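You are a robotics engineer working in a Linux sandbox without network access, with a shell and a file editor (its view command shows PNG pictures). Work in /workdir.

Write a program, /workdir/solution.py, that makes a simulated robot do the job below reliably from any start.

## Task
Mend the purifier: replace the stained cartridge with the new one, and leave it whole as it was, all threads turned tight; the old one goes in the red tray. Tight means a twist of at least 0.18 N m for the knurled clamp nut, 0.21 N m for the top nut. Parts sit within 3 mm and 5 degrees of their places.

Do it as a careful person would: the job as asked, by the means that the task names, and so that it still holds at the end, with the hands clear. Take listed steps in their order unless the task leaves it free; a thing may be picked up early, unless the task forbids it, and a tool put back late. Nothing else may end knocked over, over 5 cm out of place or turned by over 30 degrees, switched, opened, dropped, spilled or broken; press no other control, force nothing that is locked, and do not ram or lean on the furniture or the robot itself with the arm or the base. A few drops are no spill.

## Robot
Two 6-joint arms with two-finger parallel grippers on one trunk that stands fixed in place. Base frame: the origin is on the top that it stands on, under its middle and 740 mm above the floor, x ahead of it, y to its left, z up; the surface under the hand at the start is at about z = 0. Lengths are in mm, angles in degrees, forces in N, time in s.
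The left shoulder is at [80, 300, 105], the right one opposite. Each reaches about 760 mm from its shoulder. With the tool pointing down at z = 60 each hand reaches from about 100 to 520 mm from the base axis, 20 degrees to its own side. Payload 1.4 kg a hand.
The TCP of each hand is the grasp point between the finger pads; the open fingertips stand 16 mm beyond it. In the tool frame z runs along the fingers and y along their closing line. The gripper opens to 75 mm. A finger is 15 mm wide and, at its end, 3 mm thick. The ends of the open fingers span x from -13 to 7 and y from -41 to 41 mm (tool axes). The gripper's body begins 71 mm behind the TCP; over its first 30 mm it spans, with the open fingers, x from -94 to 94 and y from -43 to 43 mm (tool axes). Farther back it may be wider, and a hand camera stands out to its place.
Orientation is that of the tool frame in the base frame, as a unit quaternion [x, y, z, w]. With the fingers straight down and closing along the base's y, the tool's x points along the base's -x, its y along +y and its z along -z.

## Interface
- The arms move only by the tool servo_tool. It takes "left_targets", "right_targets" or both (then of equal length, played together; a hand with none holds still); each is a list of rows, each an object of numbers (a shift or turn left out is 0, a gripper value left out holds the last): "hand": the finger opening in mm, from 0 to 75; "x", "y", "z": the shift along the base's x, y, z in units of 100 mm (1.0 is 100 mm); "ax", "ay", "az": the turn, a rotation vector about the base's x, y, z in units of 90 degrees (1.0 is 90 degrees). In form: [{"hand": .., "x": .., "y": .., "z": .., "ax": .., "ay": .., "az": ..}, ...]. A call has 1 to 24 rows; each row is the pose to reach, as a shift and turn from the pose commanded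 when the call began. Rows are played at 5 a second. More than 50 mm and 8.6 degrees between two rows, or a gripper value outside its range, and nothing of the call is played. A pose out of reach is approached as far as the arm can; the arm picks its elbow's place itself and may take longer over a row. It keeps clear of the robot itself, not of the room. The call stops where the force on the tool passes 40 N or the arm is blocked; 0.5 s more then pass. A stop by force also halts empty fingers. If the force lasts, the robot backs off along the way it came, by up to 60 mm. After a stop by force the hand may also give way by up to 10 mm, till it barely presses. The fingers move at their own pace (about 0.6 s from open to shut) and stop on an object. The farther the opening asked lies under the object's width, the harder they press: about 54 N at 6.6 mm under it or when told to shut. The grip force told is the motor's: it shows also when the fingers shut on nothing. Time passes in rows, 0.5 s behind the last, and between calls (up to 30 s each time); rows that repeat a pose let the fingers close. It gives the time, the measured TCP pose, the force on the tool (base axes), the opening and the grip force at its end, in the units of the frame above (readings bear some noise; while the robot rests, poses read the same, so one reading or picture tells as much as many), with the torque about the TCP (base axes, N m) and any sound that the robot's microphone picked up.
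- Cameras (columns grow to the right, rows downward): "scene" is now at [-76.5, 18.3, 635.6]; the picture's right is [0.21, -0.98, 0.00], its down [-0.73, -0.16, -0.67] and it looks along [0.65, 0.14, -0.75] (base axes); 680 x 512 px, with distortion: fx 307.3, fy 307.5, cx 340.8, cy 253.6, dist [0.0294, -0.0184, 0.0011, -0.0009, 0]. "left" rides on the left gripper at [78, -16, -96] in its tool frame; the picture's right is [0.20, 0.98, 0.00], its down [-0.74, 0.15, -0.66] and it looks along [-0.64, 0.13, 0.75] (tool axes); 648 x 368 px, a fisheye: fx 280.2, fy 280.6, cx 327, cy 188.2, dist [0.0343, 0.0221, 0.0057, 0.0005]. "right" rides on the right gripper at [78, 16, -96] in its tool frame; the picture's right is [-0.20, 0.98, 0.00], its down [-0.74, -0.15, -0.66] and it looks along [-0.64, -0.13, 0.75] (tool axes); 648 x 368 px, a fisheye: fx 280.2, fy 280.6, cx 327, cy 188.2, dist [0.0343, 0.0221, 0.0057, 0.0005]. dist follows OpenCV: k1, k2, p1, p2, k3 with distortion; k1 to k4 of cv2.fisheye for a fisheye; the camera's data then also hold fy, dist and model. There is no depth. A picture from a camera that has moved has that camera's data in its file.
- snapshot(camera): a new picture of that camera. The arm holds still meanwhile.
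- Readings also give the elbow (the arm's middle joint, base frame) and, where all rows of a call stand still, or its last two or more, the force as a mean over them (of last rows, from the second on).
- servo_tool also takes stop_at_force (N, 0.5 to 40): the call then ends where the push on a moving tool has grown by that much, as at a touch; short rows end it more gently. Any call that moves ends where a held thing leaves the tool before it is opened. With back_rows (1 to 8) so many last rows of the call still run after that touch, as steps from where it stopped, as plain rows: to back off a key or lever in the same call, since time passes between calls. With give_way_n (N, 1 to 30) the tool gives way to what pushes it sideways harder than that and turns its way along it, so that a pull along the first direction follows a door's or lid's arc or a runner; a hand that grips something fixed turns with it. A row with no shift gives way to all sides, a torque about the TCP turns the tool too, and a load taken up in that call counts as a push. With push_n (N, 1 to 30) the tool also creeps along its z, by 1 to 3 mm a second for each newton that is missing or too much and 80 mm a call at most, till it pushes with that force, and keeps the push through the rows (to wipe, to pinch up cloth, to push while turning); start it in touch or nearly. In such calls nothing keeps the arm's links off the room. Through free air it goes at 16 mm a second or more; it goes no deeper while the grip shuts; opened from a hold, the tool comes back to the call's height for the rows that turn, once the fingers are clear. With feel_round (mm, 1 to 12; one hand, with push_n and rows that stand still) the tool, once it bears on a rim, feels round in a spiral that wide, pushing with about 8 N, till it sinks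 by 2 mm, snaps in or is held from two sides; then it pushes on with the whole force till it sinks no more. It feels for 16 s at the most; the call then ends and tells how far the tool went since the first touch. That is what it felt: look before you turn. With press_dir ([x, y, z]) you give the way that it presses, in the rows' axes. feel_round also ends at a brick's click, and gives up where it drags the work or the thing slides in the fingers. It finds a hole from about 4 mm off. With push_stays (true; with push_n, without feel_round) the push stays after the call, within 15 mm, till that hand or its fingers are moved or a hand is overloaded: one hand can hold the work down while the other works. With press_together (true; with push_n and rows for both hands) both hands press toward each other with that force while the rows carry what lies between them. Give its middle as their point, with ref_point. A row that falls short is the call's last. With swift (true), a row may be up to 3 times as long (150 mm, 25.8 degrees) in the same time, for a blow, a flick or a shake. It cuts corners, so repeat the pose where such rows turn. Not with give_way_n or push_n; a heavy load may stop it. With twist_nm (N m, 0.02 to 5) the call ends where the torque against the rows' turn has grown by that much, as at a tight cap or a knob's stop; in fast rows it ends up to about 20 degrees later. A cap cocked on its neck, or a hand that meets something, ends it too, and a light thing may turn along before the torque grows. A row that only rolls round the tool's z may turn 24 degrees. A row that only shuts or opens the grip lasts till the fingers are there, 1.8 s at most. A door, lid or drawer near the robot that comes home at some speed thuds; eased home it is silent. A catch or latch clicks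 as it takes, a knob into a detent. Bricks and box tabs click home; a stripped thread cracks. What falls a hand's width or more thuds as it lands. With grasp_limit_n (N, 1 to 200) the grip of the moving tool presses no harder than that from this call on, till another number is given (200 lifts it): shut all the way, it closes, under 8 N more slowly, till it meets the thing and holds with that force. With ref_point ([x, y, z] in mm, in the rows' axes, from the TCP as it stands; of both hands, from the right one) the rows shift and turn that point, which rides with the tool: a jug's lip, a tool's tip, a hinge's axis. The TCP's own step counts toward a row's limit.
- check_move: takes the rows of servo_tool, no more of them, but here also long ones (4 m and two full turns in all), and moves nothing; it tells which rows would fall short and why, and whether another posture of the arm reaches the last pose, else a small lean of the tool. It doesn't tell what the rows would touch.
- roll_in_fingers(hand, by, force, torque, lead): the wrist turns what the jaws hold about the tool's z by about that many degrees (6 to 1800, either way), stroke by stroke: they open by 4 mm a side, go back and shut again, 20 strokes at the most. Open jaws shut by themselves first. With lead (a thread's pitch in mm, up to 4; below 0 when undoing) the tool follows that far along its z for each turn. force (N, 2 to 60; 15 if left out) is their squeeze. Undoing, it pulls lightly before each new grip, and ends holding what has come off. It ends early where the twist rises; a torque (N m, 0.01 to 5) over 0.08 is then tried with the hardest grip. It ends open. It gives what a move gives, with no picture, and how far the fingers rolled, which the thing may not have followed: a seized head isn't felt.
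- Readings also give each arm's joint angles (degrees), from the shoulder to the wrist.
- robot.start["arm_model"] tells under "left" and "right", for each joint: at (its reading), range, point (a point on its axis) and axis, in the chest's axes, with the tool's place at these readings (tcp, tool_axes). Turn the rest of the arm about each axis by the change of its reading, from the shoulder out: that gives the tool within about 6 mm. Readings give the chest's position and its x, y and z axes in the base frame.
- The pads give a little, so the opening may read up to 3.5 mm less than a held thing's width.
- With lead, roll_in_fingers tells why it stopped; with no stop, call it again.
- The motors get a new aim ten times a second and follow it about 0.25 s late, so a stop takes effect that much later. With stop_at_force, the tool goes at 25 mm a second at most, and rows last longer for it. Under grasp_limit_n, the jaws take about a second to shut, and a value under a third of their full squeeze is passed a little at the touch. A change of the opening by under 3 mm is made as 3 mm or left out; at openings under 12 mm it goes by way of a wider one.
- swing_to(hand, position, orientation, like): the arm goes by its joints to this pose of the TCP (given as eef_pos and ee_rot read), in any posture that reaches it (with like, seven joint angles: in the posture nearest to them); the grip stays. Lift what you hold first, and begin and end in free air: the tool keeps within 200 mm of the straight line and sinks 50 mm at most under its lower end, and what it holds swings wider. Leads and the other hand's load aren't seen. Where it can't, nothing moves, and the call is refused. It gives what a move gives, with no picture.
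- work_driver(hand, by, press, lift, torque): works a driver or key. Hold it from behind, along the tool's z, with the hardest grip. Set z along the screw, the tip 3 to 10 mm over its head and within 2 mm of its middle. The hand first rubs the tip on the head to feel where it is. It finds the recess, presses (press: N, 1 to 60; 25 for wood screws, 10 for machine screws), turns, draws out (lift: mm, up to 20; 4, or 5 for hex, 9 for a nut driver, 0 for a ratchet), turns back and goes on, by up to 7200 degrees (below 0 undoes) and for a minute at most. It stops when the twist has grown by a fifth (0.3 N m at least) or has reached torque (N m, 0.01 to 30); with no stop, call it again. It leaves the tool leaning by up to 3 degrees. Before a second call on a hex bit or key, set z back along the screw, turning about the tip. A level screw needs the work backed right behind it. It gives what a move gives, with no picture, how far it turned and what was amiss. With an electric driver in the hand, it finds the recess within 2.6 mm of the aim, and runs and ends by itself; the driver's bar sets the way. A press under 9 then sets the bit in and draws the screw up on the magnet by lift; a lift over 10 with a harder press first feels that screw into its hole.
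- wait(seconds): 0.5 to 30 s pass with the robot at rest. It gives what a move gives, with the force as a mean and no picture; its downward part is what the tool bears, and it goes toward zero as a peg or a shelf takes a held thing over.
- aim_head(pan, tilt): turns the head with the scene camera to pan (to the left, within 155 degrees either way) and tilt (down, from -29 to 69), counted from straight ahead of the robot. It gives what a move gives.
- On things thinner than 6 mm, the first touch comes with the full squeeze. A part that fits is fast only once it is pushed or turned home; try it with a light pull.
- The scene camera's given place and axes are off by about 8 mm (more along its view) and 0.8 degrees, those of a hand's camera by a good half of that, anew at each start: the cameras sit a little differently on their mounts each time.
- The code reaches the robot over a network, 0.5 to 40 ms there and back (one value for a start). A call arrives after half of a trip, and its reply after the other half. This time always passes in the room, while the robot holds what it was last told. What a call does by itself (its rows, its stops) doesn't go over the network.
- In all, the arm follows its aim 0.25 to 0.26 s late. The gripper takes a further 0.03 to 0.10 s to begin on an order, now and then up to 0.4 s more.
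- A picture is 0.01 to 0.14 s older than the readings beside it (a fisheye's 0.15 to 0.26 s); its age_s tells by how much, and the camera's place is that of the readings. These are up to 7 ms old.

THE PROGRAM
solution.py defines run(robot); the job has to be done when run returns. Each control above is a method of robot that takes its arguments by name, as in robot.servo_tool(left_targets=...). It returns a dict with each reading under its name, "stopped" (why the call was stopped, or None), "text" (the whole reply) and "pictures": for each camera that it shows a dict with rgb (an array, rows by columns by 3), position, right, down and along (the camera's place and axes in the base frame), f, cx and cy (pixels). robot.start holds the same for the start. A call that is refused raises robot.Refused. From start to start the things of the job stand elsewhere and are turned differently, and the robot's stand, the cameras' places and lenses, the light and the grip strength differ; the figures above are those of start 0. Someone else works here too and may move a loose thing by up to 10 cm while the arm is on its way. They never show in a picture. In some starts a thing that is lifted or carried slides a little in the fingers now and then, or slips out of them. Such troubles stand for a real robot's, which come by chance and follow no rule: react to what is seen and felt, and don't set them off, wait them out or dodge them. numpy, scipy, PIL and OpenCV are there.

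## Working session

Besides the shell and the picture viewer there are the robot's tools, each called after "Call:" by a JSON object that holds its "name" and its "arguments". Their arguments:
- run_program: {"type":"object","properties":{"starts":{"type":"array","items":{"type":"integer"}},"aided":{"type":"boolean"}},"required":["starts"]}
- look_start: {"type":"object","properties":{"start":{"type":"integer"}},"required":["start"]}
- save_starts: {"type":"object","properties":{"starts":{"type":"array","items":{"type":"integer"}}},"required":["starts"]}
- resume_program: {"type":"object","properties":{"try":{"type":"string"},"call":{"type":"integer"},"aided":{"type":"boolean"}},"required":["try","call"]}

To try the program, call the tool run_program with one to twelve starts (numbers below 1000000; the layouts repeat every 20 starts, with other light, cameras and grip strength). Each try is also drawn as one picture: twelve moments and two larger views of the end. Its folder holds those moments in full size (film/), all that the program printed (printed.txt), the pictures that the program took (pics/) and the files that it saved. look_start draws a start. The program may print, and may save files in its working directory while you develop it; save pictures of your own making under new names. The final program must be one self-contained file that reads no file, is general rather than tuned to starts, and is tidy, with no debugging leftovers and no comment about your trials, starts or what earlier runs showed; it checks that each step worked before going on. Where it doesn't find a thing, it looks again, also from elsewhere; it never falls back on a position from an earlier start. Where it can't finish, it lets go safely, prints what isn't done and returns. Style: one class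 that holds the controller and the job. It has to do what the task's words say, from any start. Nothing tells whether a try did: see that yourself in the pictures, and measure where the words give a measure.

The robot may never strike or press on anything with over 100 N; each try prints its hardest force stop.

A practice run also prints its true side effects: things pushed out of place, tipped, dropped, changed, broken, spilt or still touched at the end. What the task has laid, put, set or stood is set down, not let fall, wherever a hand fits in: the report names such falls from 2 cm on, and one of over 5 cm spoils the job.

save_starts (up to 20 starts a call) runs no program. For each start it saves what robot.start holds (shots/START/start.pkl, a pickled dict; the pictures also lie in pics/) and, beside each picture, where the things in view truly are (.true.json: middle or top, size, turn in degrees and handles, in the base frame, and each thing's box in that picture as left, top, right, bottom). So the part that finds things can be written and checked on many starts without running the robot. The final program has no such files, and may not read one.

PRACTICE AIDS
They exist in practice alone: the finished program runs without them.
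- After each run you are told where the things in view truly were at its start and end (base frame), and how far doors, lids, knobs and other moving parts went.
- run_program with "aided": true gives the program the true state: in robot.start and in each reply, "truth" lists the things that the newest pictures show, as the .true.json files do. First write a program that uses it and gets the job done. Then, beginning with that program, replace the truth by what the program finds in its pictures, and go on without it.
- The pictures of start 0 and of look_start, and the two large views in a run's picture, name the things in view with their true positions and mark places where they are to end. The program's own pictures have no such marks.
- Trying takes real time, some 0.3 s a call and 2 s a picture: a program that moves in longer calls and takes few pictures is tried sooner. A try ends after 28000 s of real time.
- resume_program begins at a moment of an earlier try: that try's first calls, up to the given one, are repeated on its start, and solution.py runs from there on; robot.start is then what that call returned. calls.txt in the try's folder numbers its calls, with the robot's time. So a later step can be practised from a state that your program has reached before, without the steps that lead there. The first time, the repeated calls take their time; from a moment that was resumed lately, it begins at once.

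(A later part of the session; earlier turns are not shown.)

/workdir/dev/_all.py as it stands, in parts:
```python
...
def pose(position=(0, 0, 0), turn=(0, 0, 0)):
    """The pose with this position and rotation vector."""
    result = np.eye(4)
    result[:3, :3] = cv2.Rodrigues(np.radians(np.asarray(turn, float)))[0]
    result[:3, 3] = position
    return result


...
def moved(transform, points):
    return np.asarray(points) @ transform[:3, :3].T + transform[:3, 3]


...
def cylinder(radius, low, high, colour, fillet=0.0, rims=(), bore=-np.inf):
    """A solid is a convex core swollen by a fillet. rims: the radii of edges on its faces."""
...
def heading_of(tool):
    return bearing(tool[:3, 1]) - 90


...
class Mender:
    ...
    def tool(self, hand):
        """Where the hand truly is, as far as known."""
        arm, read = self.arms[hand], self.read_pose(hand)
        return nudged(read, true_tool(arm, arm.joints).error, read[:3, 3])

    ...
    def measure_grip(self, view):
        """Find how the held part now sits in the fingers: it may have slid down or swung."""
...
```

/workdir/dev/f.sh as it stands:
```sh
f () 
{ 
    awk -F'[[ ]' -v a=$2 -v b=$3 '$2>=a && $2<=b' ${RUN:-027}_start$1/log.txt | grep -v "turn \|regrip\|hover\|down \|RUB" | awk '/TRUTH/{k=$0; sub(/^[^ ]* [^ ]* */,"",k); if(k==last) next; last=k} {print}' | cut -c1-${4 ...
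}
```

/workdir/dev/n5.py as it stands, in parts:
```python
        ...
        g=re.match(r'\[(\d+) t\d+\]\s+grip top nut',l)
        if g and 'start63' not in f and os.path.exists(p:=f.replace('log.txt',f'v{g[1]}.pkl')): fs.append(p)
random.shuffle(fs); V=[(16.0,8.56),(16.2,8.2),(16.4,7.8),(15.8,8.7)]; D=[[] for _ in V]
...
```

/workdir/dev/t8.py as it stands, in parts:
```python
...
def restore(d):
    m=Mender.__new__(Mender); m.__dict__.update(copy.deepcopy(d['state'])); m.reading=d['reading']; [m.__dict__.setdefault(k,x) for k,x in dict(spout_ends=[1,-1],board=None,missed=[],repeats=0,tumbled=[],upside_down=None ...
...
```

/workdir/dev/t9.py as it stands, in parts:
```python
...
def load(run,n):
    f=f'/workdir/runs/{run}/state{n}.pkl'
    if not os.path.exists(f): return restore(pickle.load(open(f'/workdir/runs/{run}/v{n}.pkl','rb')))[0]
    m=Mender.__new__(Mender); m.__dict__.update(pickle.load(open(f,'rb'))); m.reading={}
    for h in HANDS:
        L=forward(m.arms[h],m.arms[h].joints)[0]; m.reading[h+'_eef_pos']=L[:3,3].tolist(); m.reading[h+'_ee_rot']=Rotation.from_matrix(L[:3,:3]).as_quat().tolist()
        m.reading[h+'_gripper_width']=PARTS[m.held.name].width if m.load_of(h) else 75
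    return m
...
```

View /workdir/pics/a.png

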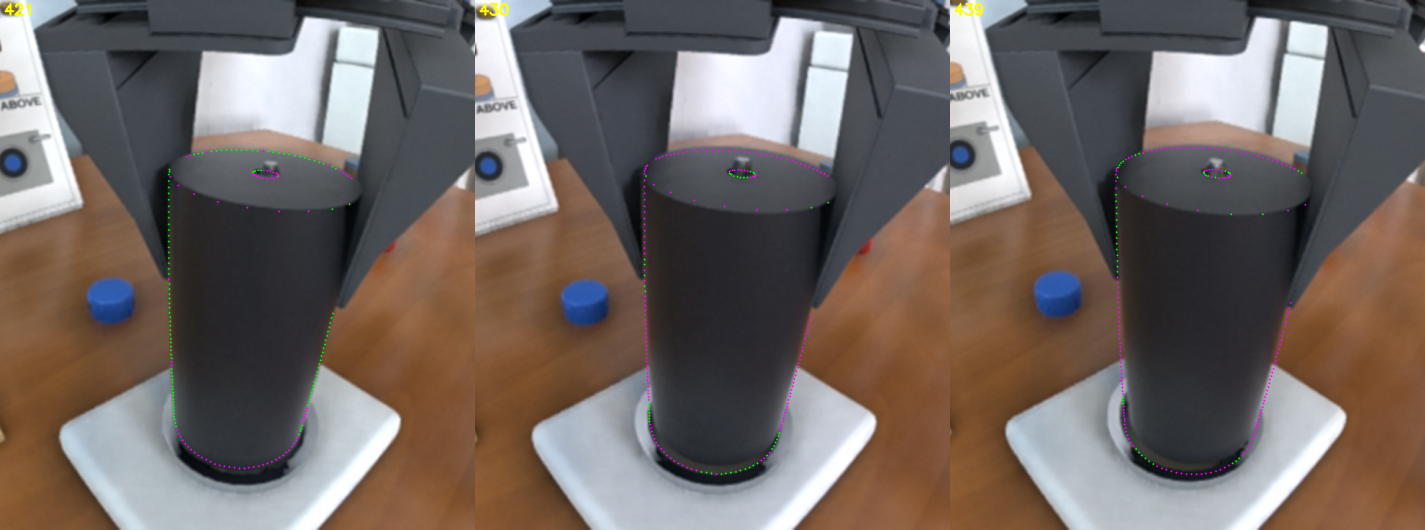

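```bash
cd /workdir/dev; cat > h1.py <<'E'
from t8 import *
import re
_fb=fit_body; rows=[]
for f in sorted(glob.glob('/workdir/runs/02[789]_start*/log.txt')):
    for l in open(f):
        g=re.match(r'\[(\d+) t\d+\]\s+grip housing',l)
        if not(g and os.path.exists(p:=f.replace('log.txt',f'v{g[1]}.pkl'))): continue
        d=pickle.load(open(p,'rb')); m,v=restore(d); P=v.tool@m.held.grip
        if P[2,3]>100 or norm(P[:2,3]-m.purifier[:2,3])>15: continue
        R=pose(turn=[0,0,heading_of(v.tool)])[:3,:3]; g0=m.held.grip.copy(); b=lambda P:(moved(P,[0,0,-55])-m.purifier[:3,3])@R; out=f'{p.split("/")[3][2:]} {g[1]} {b(P).round(1)}'
        for scr in ((),[(m.purifier,[cylinder(36,0,38,None)])]):
            fit_body=lambda view,solids,start,prior,screens,*a:_fb(view,solids,start,prior,scr,*a)
            m.held.grip=g0.copy(); s=m.measure_grip(v); out+=f' | S{s:.2f} {(b(v.tool@m.held.grip)-b(P)).round(1)}'
        print(out)
E
OMP_NUM_THREADS=1 timeout 550 python h1.py
```

```text
7_start67 494 [ 1.6 -1.2 30.9] | S0.67 [-0.1  0.2  0. ] | S0.67 [-0.1  0.2  0. ]
7_start67 497 [ 0.4  0.5 23.7] | S0.61 [-1.7  0.5  0.1] | S0.61 [-1.7  0.5  0.1]
8_start63 429 [-0.4 -0.8 24.2] | S0.72 [-2.8 -1.3  0.7] | S0.72 [-2.8 -1.3  0.7]
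8_start68 459 [ 1.3 -0.6 24.5] | S0.54 [-3.6  0.7  0.5] | S0.54 [-3.6  0.7  0.5]
8_start70 474 [ 0.6  0.3 24.2] | S0.50 [-4.2 -0.7  1. ] | S0.50 [-4.2 -0.7  1. ]
8_start72 455 [ 0.  -0.6 24.7] | S0.66 [-3.1 -1.5  0.8] | S0.66 [-3.1 -1.5  0.8]
8_start73 848 [ 2.6 -2.5 38.7] | S0.84 [ 0.1 -0.1 -0. ] | S0.84 [ 0.1 -0.1 -0. ]
8_start74 450 [ 1.3  0.3 30.8] | S0.70 [0.1 0.1 0.1] | S0.70 [0.1 0.1 0.1]
8_start74 459 [ 1.5  0.1 30. ] | S0.66 [-0.  -0.1  0. ] | S0.66 [-0.  -0.1  0. ]
8_start74 466 [ 1.   0.  24.4] | S0.63 [-1.7  0.3  0.1] | S0.63 [-1.7  0.3  0.1]
8_start77 512 [ 0.5  0.1 24.7] | S0.56 [ 0.8  0.2 -0.1] | S0.56 [ 0.8  0.2 -0.1]
8_start78 438 [-0.8  0.1 24.7] | S0.66 [-2.3  0.7  0.6] | S0.66 [-2.3  0.7  0.6]
8_start79 430 [-0.6 -1.4 31.2] | S0.77 [ 0.7 -0.   0.1] | S0.77 [ 0.7 -0.   0.1]
8_start79 434 [-1.3 -2.  24.6] | S0.62 [-3.  -1.2  0.8] | S0.62 [-3.  -1.2  0.8]
9_start61 444 [ 0.5  0.8 24.2] | S0.49 [-4.2 -0.7  0.9] | S0.49 [-4.2 -0.7  0.9]
9_start63 421 [ 0.1 -0.4 31.2] | S0.77 [-3.2 -1.4  0.8] | S0.77 [-3.2 -1.4  0.8]
9_start63 430 [-1.2 -0.8 30.4] | S0.57 [-0.5 -0.1  1. ] | S0.57 [-0.5 -0.1  1. ]
9_start63 439 [-3.7 -3.3 31.6] | S0.61 [1.7 2.  0.1] | S0.61 [1.7 2.  0.1]
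9_start63 495 [ 0.8 -2.1 30.9] | S0.71 [-2.7  1.1  0.7] | S0.71 [-2.7  1.1  0.7]
9_start63 504 [-0.7  1.5 31.1] | S0.57 [-1.7 -2.   0.9] | S0.57 [-1.7 -2.   0.9]
9_start63 511 [-5.2 -0.6 25.7] | S0.64 [ 4.9  0.7 -0.9] | S0.64 [ 4.9  0.7 -0.9]
9_start64 685 [ 1.3 -0.3 31.6] | S0.52 [-3.7 -0.8  0.9] | S0.52 [-3.7 -0.8  0.9]
9_start64 693 [-3.6  0.8 24.7] | S0.54 [-0.3  0.5 -0.2] | S0.54 [-0.3  0.5 -0.2]
9_start72 528 [-0.7  0.5 24.9] | S0.70 [-2.7 -1.5  0.8] | S0.70 [-2.7 -1.5  0.8]
9_start73 808 [ 1.6  0.7 25.2] | S0.56 [-1.3  0.3  0.1] | S0.56 [-1.3  0.3  0.1]
9_start76 468 [ 2.5 -1.9 39. ] | S0.82 [ 0.4  0.  -0. ] | S0.82 [ 0.4  0.  -0. ]
9_start76 473 [ 0.4 -1.1 24.3] | S0.67 [-2.4  0.6  0.4] | S0.67 [-2.4  0.6  0.4]
9_start77 398 [ 1.6 -0.4 23.9] | S0.51 [-0.2 -0.4 -0.1] | S0.51 [-0.2 -0.4 -0.1]
9_start79 427 [-1.6 -0.9 24.3] | S0.71 [-0.2 -0.3  0.2] | S0.71 [-0.2 -0.3  0.2]
9_start80 451 [ 0.5 -1.5 24.6] | S0.51 [-4.5  0.6  1.5] | S0.51 [-4.5  0.6  1.5]
9_start80 460 [-4.3 -0.1 26.1] | S0.62 [ 0.4 -0.3 -0.2] | S0.62 [ 0.4 -0.3 -0.2]
9_start81 434 [ 1.2  1.3 24.7] | S0.56 [-0.2 -0.2 -0.1] | S0.56 [-0.2 -0.2 -0.1]
9_start82 640 [ 2.4 -1.1 39.1] | S0.86 [ 0.4  0.2 -0. ] | S0.86 [ 0.4  0.2 -0. ]
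9_start82 649 [ 2.5  0.1 38.5] | S0.85 [-0.2 -0.   0.1] | S0.85 [-0.2 -0.   0.1]
9_start82 658 [ 3.   0.2 38.6] | S0.89 [-0.3 -0.1  0.1] | S0.89 [-0.3 -0.1  0.1]
9_start83 763 [-0.1 -1.7 24.4] | S0.66 [ 1.3 -0.2 -0.1] | S0.66 [ 1.3 -0.2 -0.1]
```

```bash
export RUN=029; source /workdir/dev/f.sh; cd /workdir/runs; f 82 409 445 140 | grep -v "before shut\|sight\|press" | cut -c1-130 | head -34; echo ...; awk -F'[[ ]' '$2>=462 && $2<=470' 029_start82/log.txt | grep -v TRUTH | cut -c1-110; echo ...; f 82 497 640 130 | grep "TRUTH\|checkpoint\|SETBACK\|press" | cut -c1-120
```

```text
[409 t695] INDUCED housing [120.4  21.6 120.2]
[409 t695] SETBACK RuntimeError('the housing slipped out of the fingers') ['step:1862', 'put_on:1795', 'bring_over_rod:1727', 'pic
[409 t695] checkpoint stack ['clamp nut'] held None fitted 3 wall 3522
[411 t696]      TRUTH purifier housing [96.0, 96.0, 29.0] tilt 90 yaw -157.0
[411 t696]   spot housing False   ['0.33/0.36', '0.27/0.32', '0.25/0.18']
[412 t701]   travel left [268.5 336.7 196.3] hd 10 pitch 16 miss [1.1 0.2 0.3] w 74.9
[413 t701]   spot housing True [ 90.5 101.9  30.9] [-0.4  0.9  0. ] ['0.86/0.84', '0.86/0.84', '0.46/0.21']
[413 t701] checkpoint stack ['clamp nut'] held None fitted 3 wall 3546
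[414 t707]   travel left [233.5 421.4 196.3] hd 35 pitch 16 miss [-2.3  0.5  0.8] w 74.9
[416 t713]   travel right [102.2  73.8  99.5] hd -248 pitch 38 miss [ 0.6 -1.1 -1.1] w 74.9
[417 t713]   spot housing True [ 84.7 103.1  32.3] [-0.4  0.9  0. ] ['1.00/0.92']
[421 t717]   spot housing True [ 91.5 102.6  29. ] [-0.2  1.   0. ] ['0.65/0.74', '0.65/0.74', '0.58/0.42']
[423 t728]   travel right [98.4 72.4 96.9] hd -258 pitch 44 miss [-0.   0.4  2.1] w 74.9
[424 t728]   spot housing True [ 83.7 102.8  32.8] [-0.4  0.9  0. ] ['1.00/0.77']
[427 t731]   spot housing True [ 81.9 101.8  31.9] [-0.4  0.9  0. ] ['1.00/0.82']
[430 t735]   shut True [-151.7   12.3  -23.5] hd -247.1 F [0.6, 0.4, 0.9] T [-0.08, 0.0, -0.03] w 57.4
[432 t737]      TRUTH purifier housing [95.0, 90.0, 84.0] tilt 91 yaw -158.0
[432 t737]   grip housing S0.72 [ -0.5   0.8 -20.6] [ 0.4 24.7  0.8] s0.21 n44 w 57.4
[435 t752]   travel right [ 376.8 -370.9  156. ] hd -101 pitch -21 miss [ 0.8 -0.5  0.8] w 57.4
[436 t752]      TRUTH purifier housing [391.0, -379.0, 131.0] tilt 156 yaw -7.0
[436 t752]   grip housing S0.71 [-0.3 -0.2  2.8] [ 0.2  0.2 -0.1] s0.21 n49 w 57.4
[442 t762] checkpoint stack ['clamp nut'] held None fitted 3 wall 3786
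[443 t763]   travel left [268.5 336.7 196.3] hd 10 pitch 16 miss [ 1.3 -0.8 -0.3] w 74.9
[445 t768]   travel right [ 375.7 -359.8  143.5] hd -11 pitch 26 miss [1.1 0.3 0.8] w 74.9
...
[462 t798]   grip housing S0.73 [ 0.   0.  -0.2] [-0.  -0.4  0. ] s0.29 n42 w 55.6
[462 t798]   sight right 146 [-1.1 -0.2 -0.5] [-0.1 -0.3  0. ] s0.65 n146 drift [0.5 0.1] 0.1
[464 t802]   grip housing S0.74 [0.1 0.  0.1] [ 0.1  0.4 -0. ] s0.25 n34 w 55.6
[464 t802]   sight right 0 [0. 0. 0.] [-0.  0.  0.] s0.55 n39 drift [0. 0.] 0.0
[465 t806]     hover housing [  0.1  -0.6 147.6] F [ 1.9 -0.3  1.5]
[466 t807]     hover housing [  0.   -0.7 148.4] F [ 1.8  0.1 -0.1]
[467 t808]     down housing [  0.1   1.  143.6] F [ 2.8 -0.5  3.3]
[468 t809]     down housing [  0.5   0.7 143. ] F [1.5 0.1 4.3]
[469 t809]   grip housing S0.67 [ 0.5 -0.2  0.4] [-0.4  1.3  0.3] s0.24 n34 w 55.6
[469 t809]   sight right 0 [0. 0. 0.] [-0.  0.  0.] s0.51 n36 drift [0. 0.] 0.0
[470 t815]     RUB housing [  4.8  -0.6 144.6] F [3.1 0.9 3.4]
...
[497 t866] checkpoint stack ['clamp nut'] held housing fitted 3 wall 4321
[501 t876]      TRUTH purifier housing [391.0, -355.0, 119.0] tilt 178 yaw -25.0
[505 t882]   press -1.8 [ 145.6 -449.2   -1.8] hd -10.7 F [0.3, 1.0, 4.1] T [0.04, 0.32, -0.04] w 55.6
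[507 t885] checkpoint stack ['clamp nut'] held None fitted 3 wall 4391
[509 t886]      TRUTH purifier housing [397.0, -357.0, 55.0] tilt 180 yaw -24.0
[518 t896]      TRUTH purifier housing [392.0, -356.0, 112.0] tilt 179 yaw -24.0
[523 t906]      TRUTH purifier housing [397.0, -61.0, 91.0] tilt 91 yaw -138.0
[528 t914]   press -inf [ 145.7 -148.   -33.4] hd -53.2 F [1.4, -0.5, -0.3] T [-0.03, -0.01, 0.03] w 55.6
[534 t922]      TRUTH purifier housing [438.0, -119.0, 94.0] tilt 91 yaw -148.0
[539 t928]   press -inf [ 187.5 -208.9  -34.8] hd -63.3 F [0.3, -0.6, -0.3] T [0.0, 0.0, -0.02] w 55.6
[543 t940]      TRUTH purifier housing [399.0, -361.0, 99.0] tilt 90 yaw 171.0
[548 t947]   press -inf [ 146.4 -447.7  -33.5] hd -100.6 F [-0.9, -0.5, 0.9] T [-0.14, 0.05, 0.03] w 55.6
[551 t958]      TRUTH purifier housing [457.0, -201.0, 101.0] tilt 91 yaw -158.0
[556 t964]   press -inf [ 206.2 -288.5  -34.3] hd -75.5 F [0.3, 0.6, 0.4] T [-0.04, 0.04, 0.02] w 55.6
[560 t974]      TRUTH purifier housing [340.0, -400.0, 98.0] tilt 89 yaw 156.0
[564 t979]   press -5.6 [  85.9 -489.4  -31.6] hd -111.1 F [-0.5, -0.5, 2.0] T [-0.19, 0.1, 0.02] w 55.6
[569 t988]      TRUTH purifier housing [340.0, -401.0, 29.0] tilt 90 yaw 159.0
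[590 t1017]      TRUTH purifier housing [340.0, -398.0, 81.0] tilt 89 yaw 153.0
[594 t1028]      TRUTH purifier housing [131.0, -9.0, 111.0] tilt 1 yaw 88.0
[597 t1032]   press 4.9 [-112.7  -84.3    5.2] hd 78.8 F [-0.8, 0.3, 1.3] T [-0.16, 0.02, 0.01] w 56.7
[601 t1037]      TRUTH purifier housing [134.0, 0.0, 55.0] tilt 0 yaw 88.0
[612 t1050]      TRUTH purifier housing [132.0, -3.0, 113.0] tilt 1 yaw 89.0
[614 t1054]      TRUTH purifier housing [241.0, 83.0, 214.0] tilt 0 yaw 76.0
[616 t1058]      TRUTH purifier housing [152.0, 48.0, 209.0] tilt 1 yaw 76.0
[619 t1062]      TRUTH purifier housing [241.0, 83.0, 212.0] tilt 0 yaw 76.0
[640 t1082]      TRUTH purifier housing [246.0, 85.0, 93.0] tilt 1 yaw 76.0
```

```bash
cd /workdir; ls; wc -l src/*.py; du -sh runs
```

```text
dev
pics
runs
shots
solution.py
src
src_ctx3
src_ctx4
src_ctx6
src_ctx7a
src_ctx7b
src_ctx8a
src_ctx9a
start0
## ctx7
turn-over (stand_in, upside_down, tumbled) written and verified in sim (run 025). r5.py = induced drops (run 026: 2/8 recovered; analysing).
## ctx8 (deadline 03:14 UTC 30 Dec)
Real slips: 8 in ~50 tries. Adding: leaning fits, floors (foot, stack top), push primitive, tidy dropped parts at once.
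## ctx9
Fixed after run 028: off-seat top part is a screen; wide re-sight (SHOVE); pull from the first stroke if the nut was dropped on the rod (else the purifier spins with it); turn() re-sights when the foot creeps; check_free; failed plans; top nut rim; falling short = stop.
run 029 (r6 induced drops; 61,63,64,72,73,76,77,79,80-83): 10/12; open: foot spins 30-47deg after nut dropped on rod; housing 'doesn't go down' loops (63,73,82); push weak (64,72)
  102 src/a_head.py
   88 src/b_things.py
  253 src/c_vision.py
  152 src/d_find.py
  184 src/e_arm.py
  480 src/f_class.py
  359 src/g_handle.py
  194 src/h_rod.py
   91 src/i_job.py
    4 src/j_run.py
 1907 total
2.5G	runs
```

```bash
cd /workdir; cat src/h_rod.py src/i_job.py
```

```text
    # ------------------------------------------------------------ working on the rod

    def on_axis(self, underside, heading):
        """The tool's pose that has the held part upright on the rod's axis with its underside at this height."""
        middle = self.purifier[:3, 3] + (underside + PARTS[self.held.name].height / 2) * UP
        return holding_upright(self.held.grip, middle, heading)

    def underside(self):
        return (self.tool(self.held.hand) @ self.held.grip)[2, 3] - PARTS[self.held.name].height / 2

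    def grip_on_rod(self, name, *destinations):
        """Grip the topmost part of the purifier, if possible with a hand that reaches the destinations."""
        size, place = PARTS[name], self.on_rod(name)
        plan = self.plan_carry(name, place, *destinations) or self.plan_carry(name, place)
        if plan is None:
            raise RuntimeError(f"no hand can get at the {name}")
        hand, heading = plan.hand, heading_of(plan.tool)
        rise = self.purifier_top() + 22 - (size.seat + size.height - size.grip)
        while solve_joints(self.arms[hand], lifted(plan.tool, rise)) is None:
            rise -= 4
        self.begin(plan, rise, wide_for(name))
        view = self.look(hand)
        if not self.sight_purifier(hand, view) and not self.confirmed:
            self.seek_purifier(hand)
        if self.above_seat:
            self.spot_on_rod(name, view)

        def target():
            return holding_upright(plan.grip, self.on_rod(name).middle + self.above_seat * UP, heading)

        self.settle(hand, lifted(target(), rise - self.above_seat), 2.0)
        self.settle(hand, target(), 2.0)
        self.sight_purifier(hand, self.look(hand))
        self.settle(hand, target(), 0.6)
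        if not self.shut(hand, name, plan.grip, rise - self.above_seat):
            raise RuntimeError(f"the fingers missed the {name}")
        return heading

    def turn(self, nut, heading, bias, pace=22.0, **options):
        """Turn the gripped nut till the hand has this heading, leaning on it upward by bias mm.

        If the nut draws the hand aside, the purifier has crept and is sighted again."""
        hand, size = self.held.hand, PARTS[self.held.name]
        lead = size.lead / 360
        turns = np.linspace(0, heading - nut.heading, int(abs(heading - nut.heading) / pace) + 2)[1:]
        targets = [self.on_axis(nut.height + bias + lead * turn, nut.heading + turn) for turn in (*turns, turns[-1])]
        stopped = self.play(hand, targets, touching=True, swift=pace > 8, **options)
        turned = turns[-1] / 2 + wrapped(heading_of(self.tool(hand)) - nut.heading - turns[-1] / 2)
        nut.heading, nut.turned = nut.heading + turned, nut.turned + turned
        nut.height = max(nut.height + lead * turned, size.seat - 1.5)
        self.above_seat, self.drift = nut.height - size.seat, self.drift + DRIFT / 4
        if norm((self.tool(hand) @ self.held.grip)[:2, 3] - self.purifier[:2, 3]) > 3.5:
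            self.drift = self.drift + SHOVE / 10
            self.sight_purifier(hand, self.look(hand))
        return stopped

    def regrip(self, nut, heading):
        """Open the fingers round the nut, swing to this heading and grip it again."""
        hand, size = self.held.hand, PARTS[self.held.name]
        back = np.linspace(nut.heading, heading, int(abs(heading - nut.heading) / 22) + 2)
        targets = [self.on_axis(nut.height, turn) for turn in (nut.heading, *back, heading, heading)]
        if self.play(hand, targets, {1: size.width + 10, len(targets) - 1: 0}, touching=True, swift=True):
            raise RuntimeError(f"the {hand} hand was stopped")
        self.trim(hand, np.eye(6)[2])
        nut.heading = heading

    def start_turning(self, heading):
        """The state of the gripped nut, with the headings between which the hand can turn it."""
        held = self.held
        first, last = self.swing(held.hand, held.name, held.grip, self.on_rod(held.name).middle, heading)
        return Record(heading=heading, height=self.underside(), turned=0.0, first=first, last=last)

    def unscrew(self, heading):
        """Turn the gripped nut back, at the last with a light pull, till it comes away."""
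        nut = self.start_turning(heading)
        undone = (self.above_seat + 1.5) / PARTS[self.held.name].lead if self.above_seat else 0
        for stroke in range(45):
            if stroke:
                self.regrip(nut, nut.first)
            self.turn(nut, nut.last, 8 if undone + nut.turned / 360 > THREAD_TURNS - 1 else 1)
            if self.underside() > nut.height + 4.5:
                back = np.linspace(nut.heading, heading, int(abs(heading - nut.heading) / 7) + 2)
                self.play(self.held.hand, [self.on_axis(nut.height + 9, turn) for turn in back], touching=True)
                return
        raise RuntimeError(f"the {self.held.name} doesn't come off")

    def pull_off(self, name, *destinations):
        """Get the topmost part off the rod and into a hand."""
        heading = self.grip_on_rod(name, *destinations)
        hand = self.held.hand
        if PARTS[name].lead:
            self.unscrew(heading)
        self.stack.remove(name)
        self.above_seat, self.drift = 0.0, self.drift + DRIFT
        if self.slide(hand, self.on_axis(ROD_TIP + 14, heading), 12, touching=True):
            raise RuntimeError(f"the {name} sticks")
        self.measure_grip(self.look(hand))

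    def take_aim(self):
        """Look where the held part and the purifier are; how many of the purifier's edge points showed."""
        view = self.look(self.held.hand)
        self.measure_grip(view)
        return self.sight_purifier(self.held.hand, view)

    def bring_over_rod(self, name):
        """Fetch a loose part and hold it just above the rod; the hand's heading."""
        place = self.on_rod(name)
        self.pick_up(name, place)
        plan = self.plan_place(self.held.hand, name, self.held.grip, place)
        if plan is None:
            raise RuntimeError(f"the {name} sits badly in the fingers")
        hand, heading = plan.hand, heading_of(plan.tool)
        for back, aside in ((0, 0), (70, 70), (70, -70), (100, 0), (0, 70), (0, -70)):
            vantage = pose(moved(pose(turn=[0, 0, heading]), [-back, aside, place.rise])) @ plan.tool
            in_reach = solve_joints(self.arms[hand], vantage, solve_joints(self.arms[hand], plan.tool)) is not None
            if not back and not aside or in_reach and self.room(hand, [vantage], 60, load=self.held)[0] > 12:
                self.travel(hand, vantage)
                if self.take_aim() >= 90:
                    break
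        else:
            if not self.confirmed:
                self.park()
                self.seek_purifier(hand)
        self.settle(hand, self.on_axis(ROD_TIP + 13, heading), 1.5)
        self.take_aim()
        for _ in range(2):
            self.play(hand, [self.on_axis(ROD_TIP + height, heading) for height in (11, 11, 8, 5)], touching=True)
            self.trim(hand)
        return heading

    def rub(self, heading, direction):
        """Ease the caught part off its edge, press it lightly and drag it to and fro over the rod's middle.

        The wrist is soft, so the aim goes much farther aside than the part does."""
        height, way = self.underside(), moved(pose(turn=[0, 0, direction]), [1, 0, 0])
        path = [(-2, 2), (-2.5, 1), (-2.5, -3.5)] + [(aside, -3.5) for aside in (4, 8, 12, 12, 0, -6, -9, -12, -12, 0)]
        targets = [pose(aside * way) @ self.on_axis(height + above, heading) for aside, above in path]
        self.play(self.held.hand, targets, touching=True)

    def lower_on_rod(self, heading, rest):
        """Lower the held part till it bears at this height, rubbing it over the edges where it catches."""
        hand, rubs, looked_at = self.held.hand, 0, np.inf
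        while rubs < 12 and (height := self.underside()) > PARTS[self.held.name].seat - 6:
            self.play(hand, [self.on_axis(height - depth, heading) for depth in (3.5, 7)], touching=True)
            if self.underside() < height - 2:
                continue
            if self.underside() < looked_at - 3 or rubs % 4 == 0:
                self.take_aim()
                looked_at = self.underside()
            if self.underside() < rest + 2:
                return
            self.rub(heading, heading + 180 + 112.5 * rubs)
            rubs += 1
        raise RuntimeError(f"the {self.held.name} doesn't go down the rod")

    def screw_on(self, heading, free_turns):
        """Run the held nut down its thread and tighten it, till it withstands the twist twice running."""
        nut, withstood = self.start_turning(heading), False
        for stroke in range(45):
            if stroke:
                self.regrip(nut, nut.last)
            before, slowly = nut.turned, withstood or nut.turned < -360 * free_turns
            end, pace = (max(nut.first, nut.heading - 110), 5) if slowly else (nut.first, 22)
            stopped = "torque" in self.turn(nut, end, -3, pace, twist_nm=TWIST)
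            if stopped and withstood and before - nut.turned < 40:
                return
            withstood = stopped
            if nut.turned < -360 * (THREAD_TURNS + 3):
                break
        raise RuntimeError(f"the {self.held.name} doesn't get tight")

    def put_on(self, name):
        """Bring a part down the rod to its seat, a nut screwed tight, and see that it is there."""
        size, fetched = PARTS[name], name not in self.stack
        self.retried = None if fetched else name
        heading = self.bring_over_rod(name) if fetched else self.grip_on_rod(name)
        hand = self.held.hand
        self.upside_down = name if fetched and name in self.tumbled else None
        self.lower_on_rod(heading, size.seat + THREAD_TURNS * size.lead)
        if self.upside_down and size.lead and self.underside() < size.seat + 2.5:
            raise RuntimeError(f"the thread doesn't take the {name}")
        self.upside_down = None
        self.stack += [name] if fetched else []
        self.above_seat, self.drift = self.underside() - size.seat, self.drift + DRIFT
        if size.lead:
            self.screw_on(heading, THREAD_TURNS - 1.2 if fetched else -1)
        self.let_go(self.purifier_top() + 22 - (size.seat + size.height - size.grip))
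        view = self.look(hand)
        self.sight_purifier(hand, view)
        if not self.spot_on_rod(name, view) or abs(self.above_seat) > 2:
            raise RuntimeError(f"the {name} is not on its seat")
        self.above_seat = 0.0
        self.fitted.append(name)

    # ------------------------------------------------------------ the job

    def find_dropped(self):
        """Look where a part that left the fingers has got to."""
        name, hand, left_at = self.dropped.name, self.dropped.hand, self.dropped.pose
        self.set_fingers(hand, wide_for(name))
        if name in self.stack:
            self.stack.remove(name)
            self.above_seat = 0.0
        if norm(left_at[:2, 3] - self.purifier[:2, 3]) < 40:
            self.leave_rod(hand)
            view = self.look(hand)
            self.sight_purifier(hand, view)
            if self.spot_on_rod(name, view):
                self.stack.append(name)
        if name not in self.stack:
            self.tumbled += [name] if name in HANDED else []
            if not self.spot_part(name, self.look(hand)):
                self.seek_part(name)
        self.dropped = self.upside_down = None

    def lies_in_tray(self, name):
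        return name in self.loose and np.all(np.abs(inv(self.tray) @ self.loose[name])[:2, 3] < [48, 38])

    def step(self):
        """Do what the state of the job asks for next; False when nothing is left."""
        old = "old cartridge"
        if not self.surveyed:
            self.survey()
        elif self.dropped:
            self.find_dropped()
        elif self.held and self.held.name in self.stack:
            self.let_go(0)
        elif not self.mapped:
            self.map_table()
        elif self.held and self.held.name == old:
            self.discard()
        elif self.held:
            self.park()
        elif stray := next((name for name in self.loose if name != old and self.astray(name)), None):
            self.stand_up(stray, self.on_rod(stray))
        elif self.stack[-1:] == [old]:
            self.pull_off(old, self.in_tray(old))
        elif old in self.stack or self.retried in self.stack[len(self.fitted):]:
            self.pull_off(self.stack[-1])
        elif not self.lies_in_tray(old):
            self.pick_up(old, self.in_tray(old))
        elif self.fitted != ORDER:
            self.put_on(ORDER[len(self.fitted)])
        else:
            return False
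        return True

    def mend(self):
        """Work through the job. When a trouble comes again, look afresh and go about it another way."""
        troubles = []
        while len(troubles) < MOST_SETBACKS:
            try:
                progress = len(self.stack), len(self.fitted)
                if not self.step():
                    break
                if progress != (len(self.stack), len(self.fitted)):
                    self.repeats, self.confirmed, self.failed = 0, False, []
            except (RuntimeError, self.robot.Refused) as trouble:
                print(f"Setback: {trouble}.")
                self.repeats = troubles.count(str(trouble))
                self.mapped = self.mapped and not self.repeats
                troubles.append(str(trouble))
        self.finish()

    def finish(self):
        """Set down what is still held, take the hands clear and tell what is left undone."""
        try:
            if self.held and self.held.name not in self.stack:
                self.park()
        except (RuntimeError, self.robot.Refused) as trouble:
            print(f"Setback: {trouble}.")
        for hand in HANDS:
            try:
                if self.load_of(hand):
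                    if self.held.name not in self.stack:
                        self.slide(hand, lifted(self.tool(hand), -self.underside() - 3), 10, stop_at_force=8)
                    self.let_go(30)
                self.rest(hand)
            except (RuntimeError, self.robot.Refused) as trouble:
                print(f"The {hand} hand is not clear: {trouble}.")
        undone = [f"the {name} is not fitted" for name in ORDER if name not in self.fitted]
        if not self.lies_in_tray("old cartridge"):
            undone.append("the old cartridge is not in the red tray")
        print("Not done: " + "; ".join(undone) + "." if undone else "The purifier is mended.")
```

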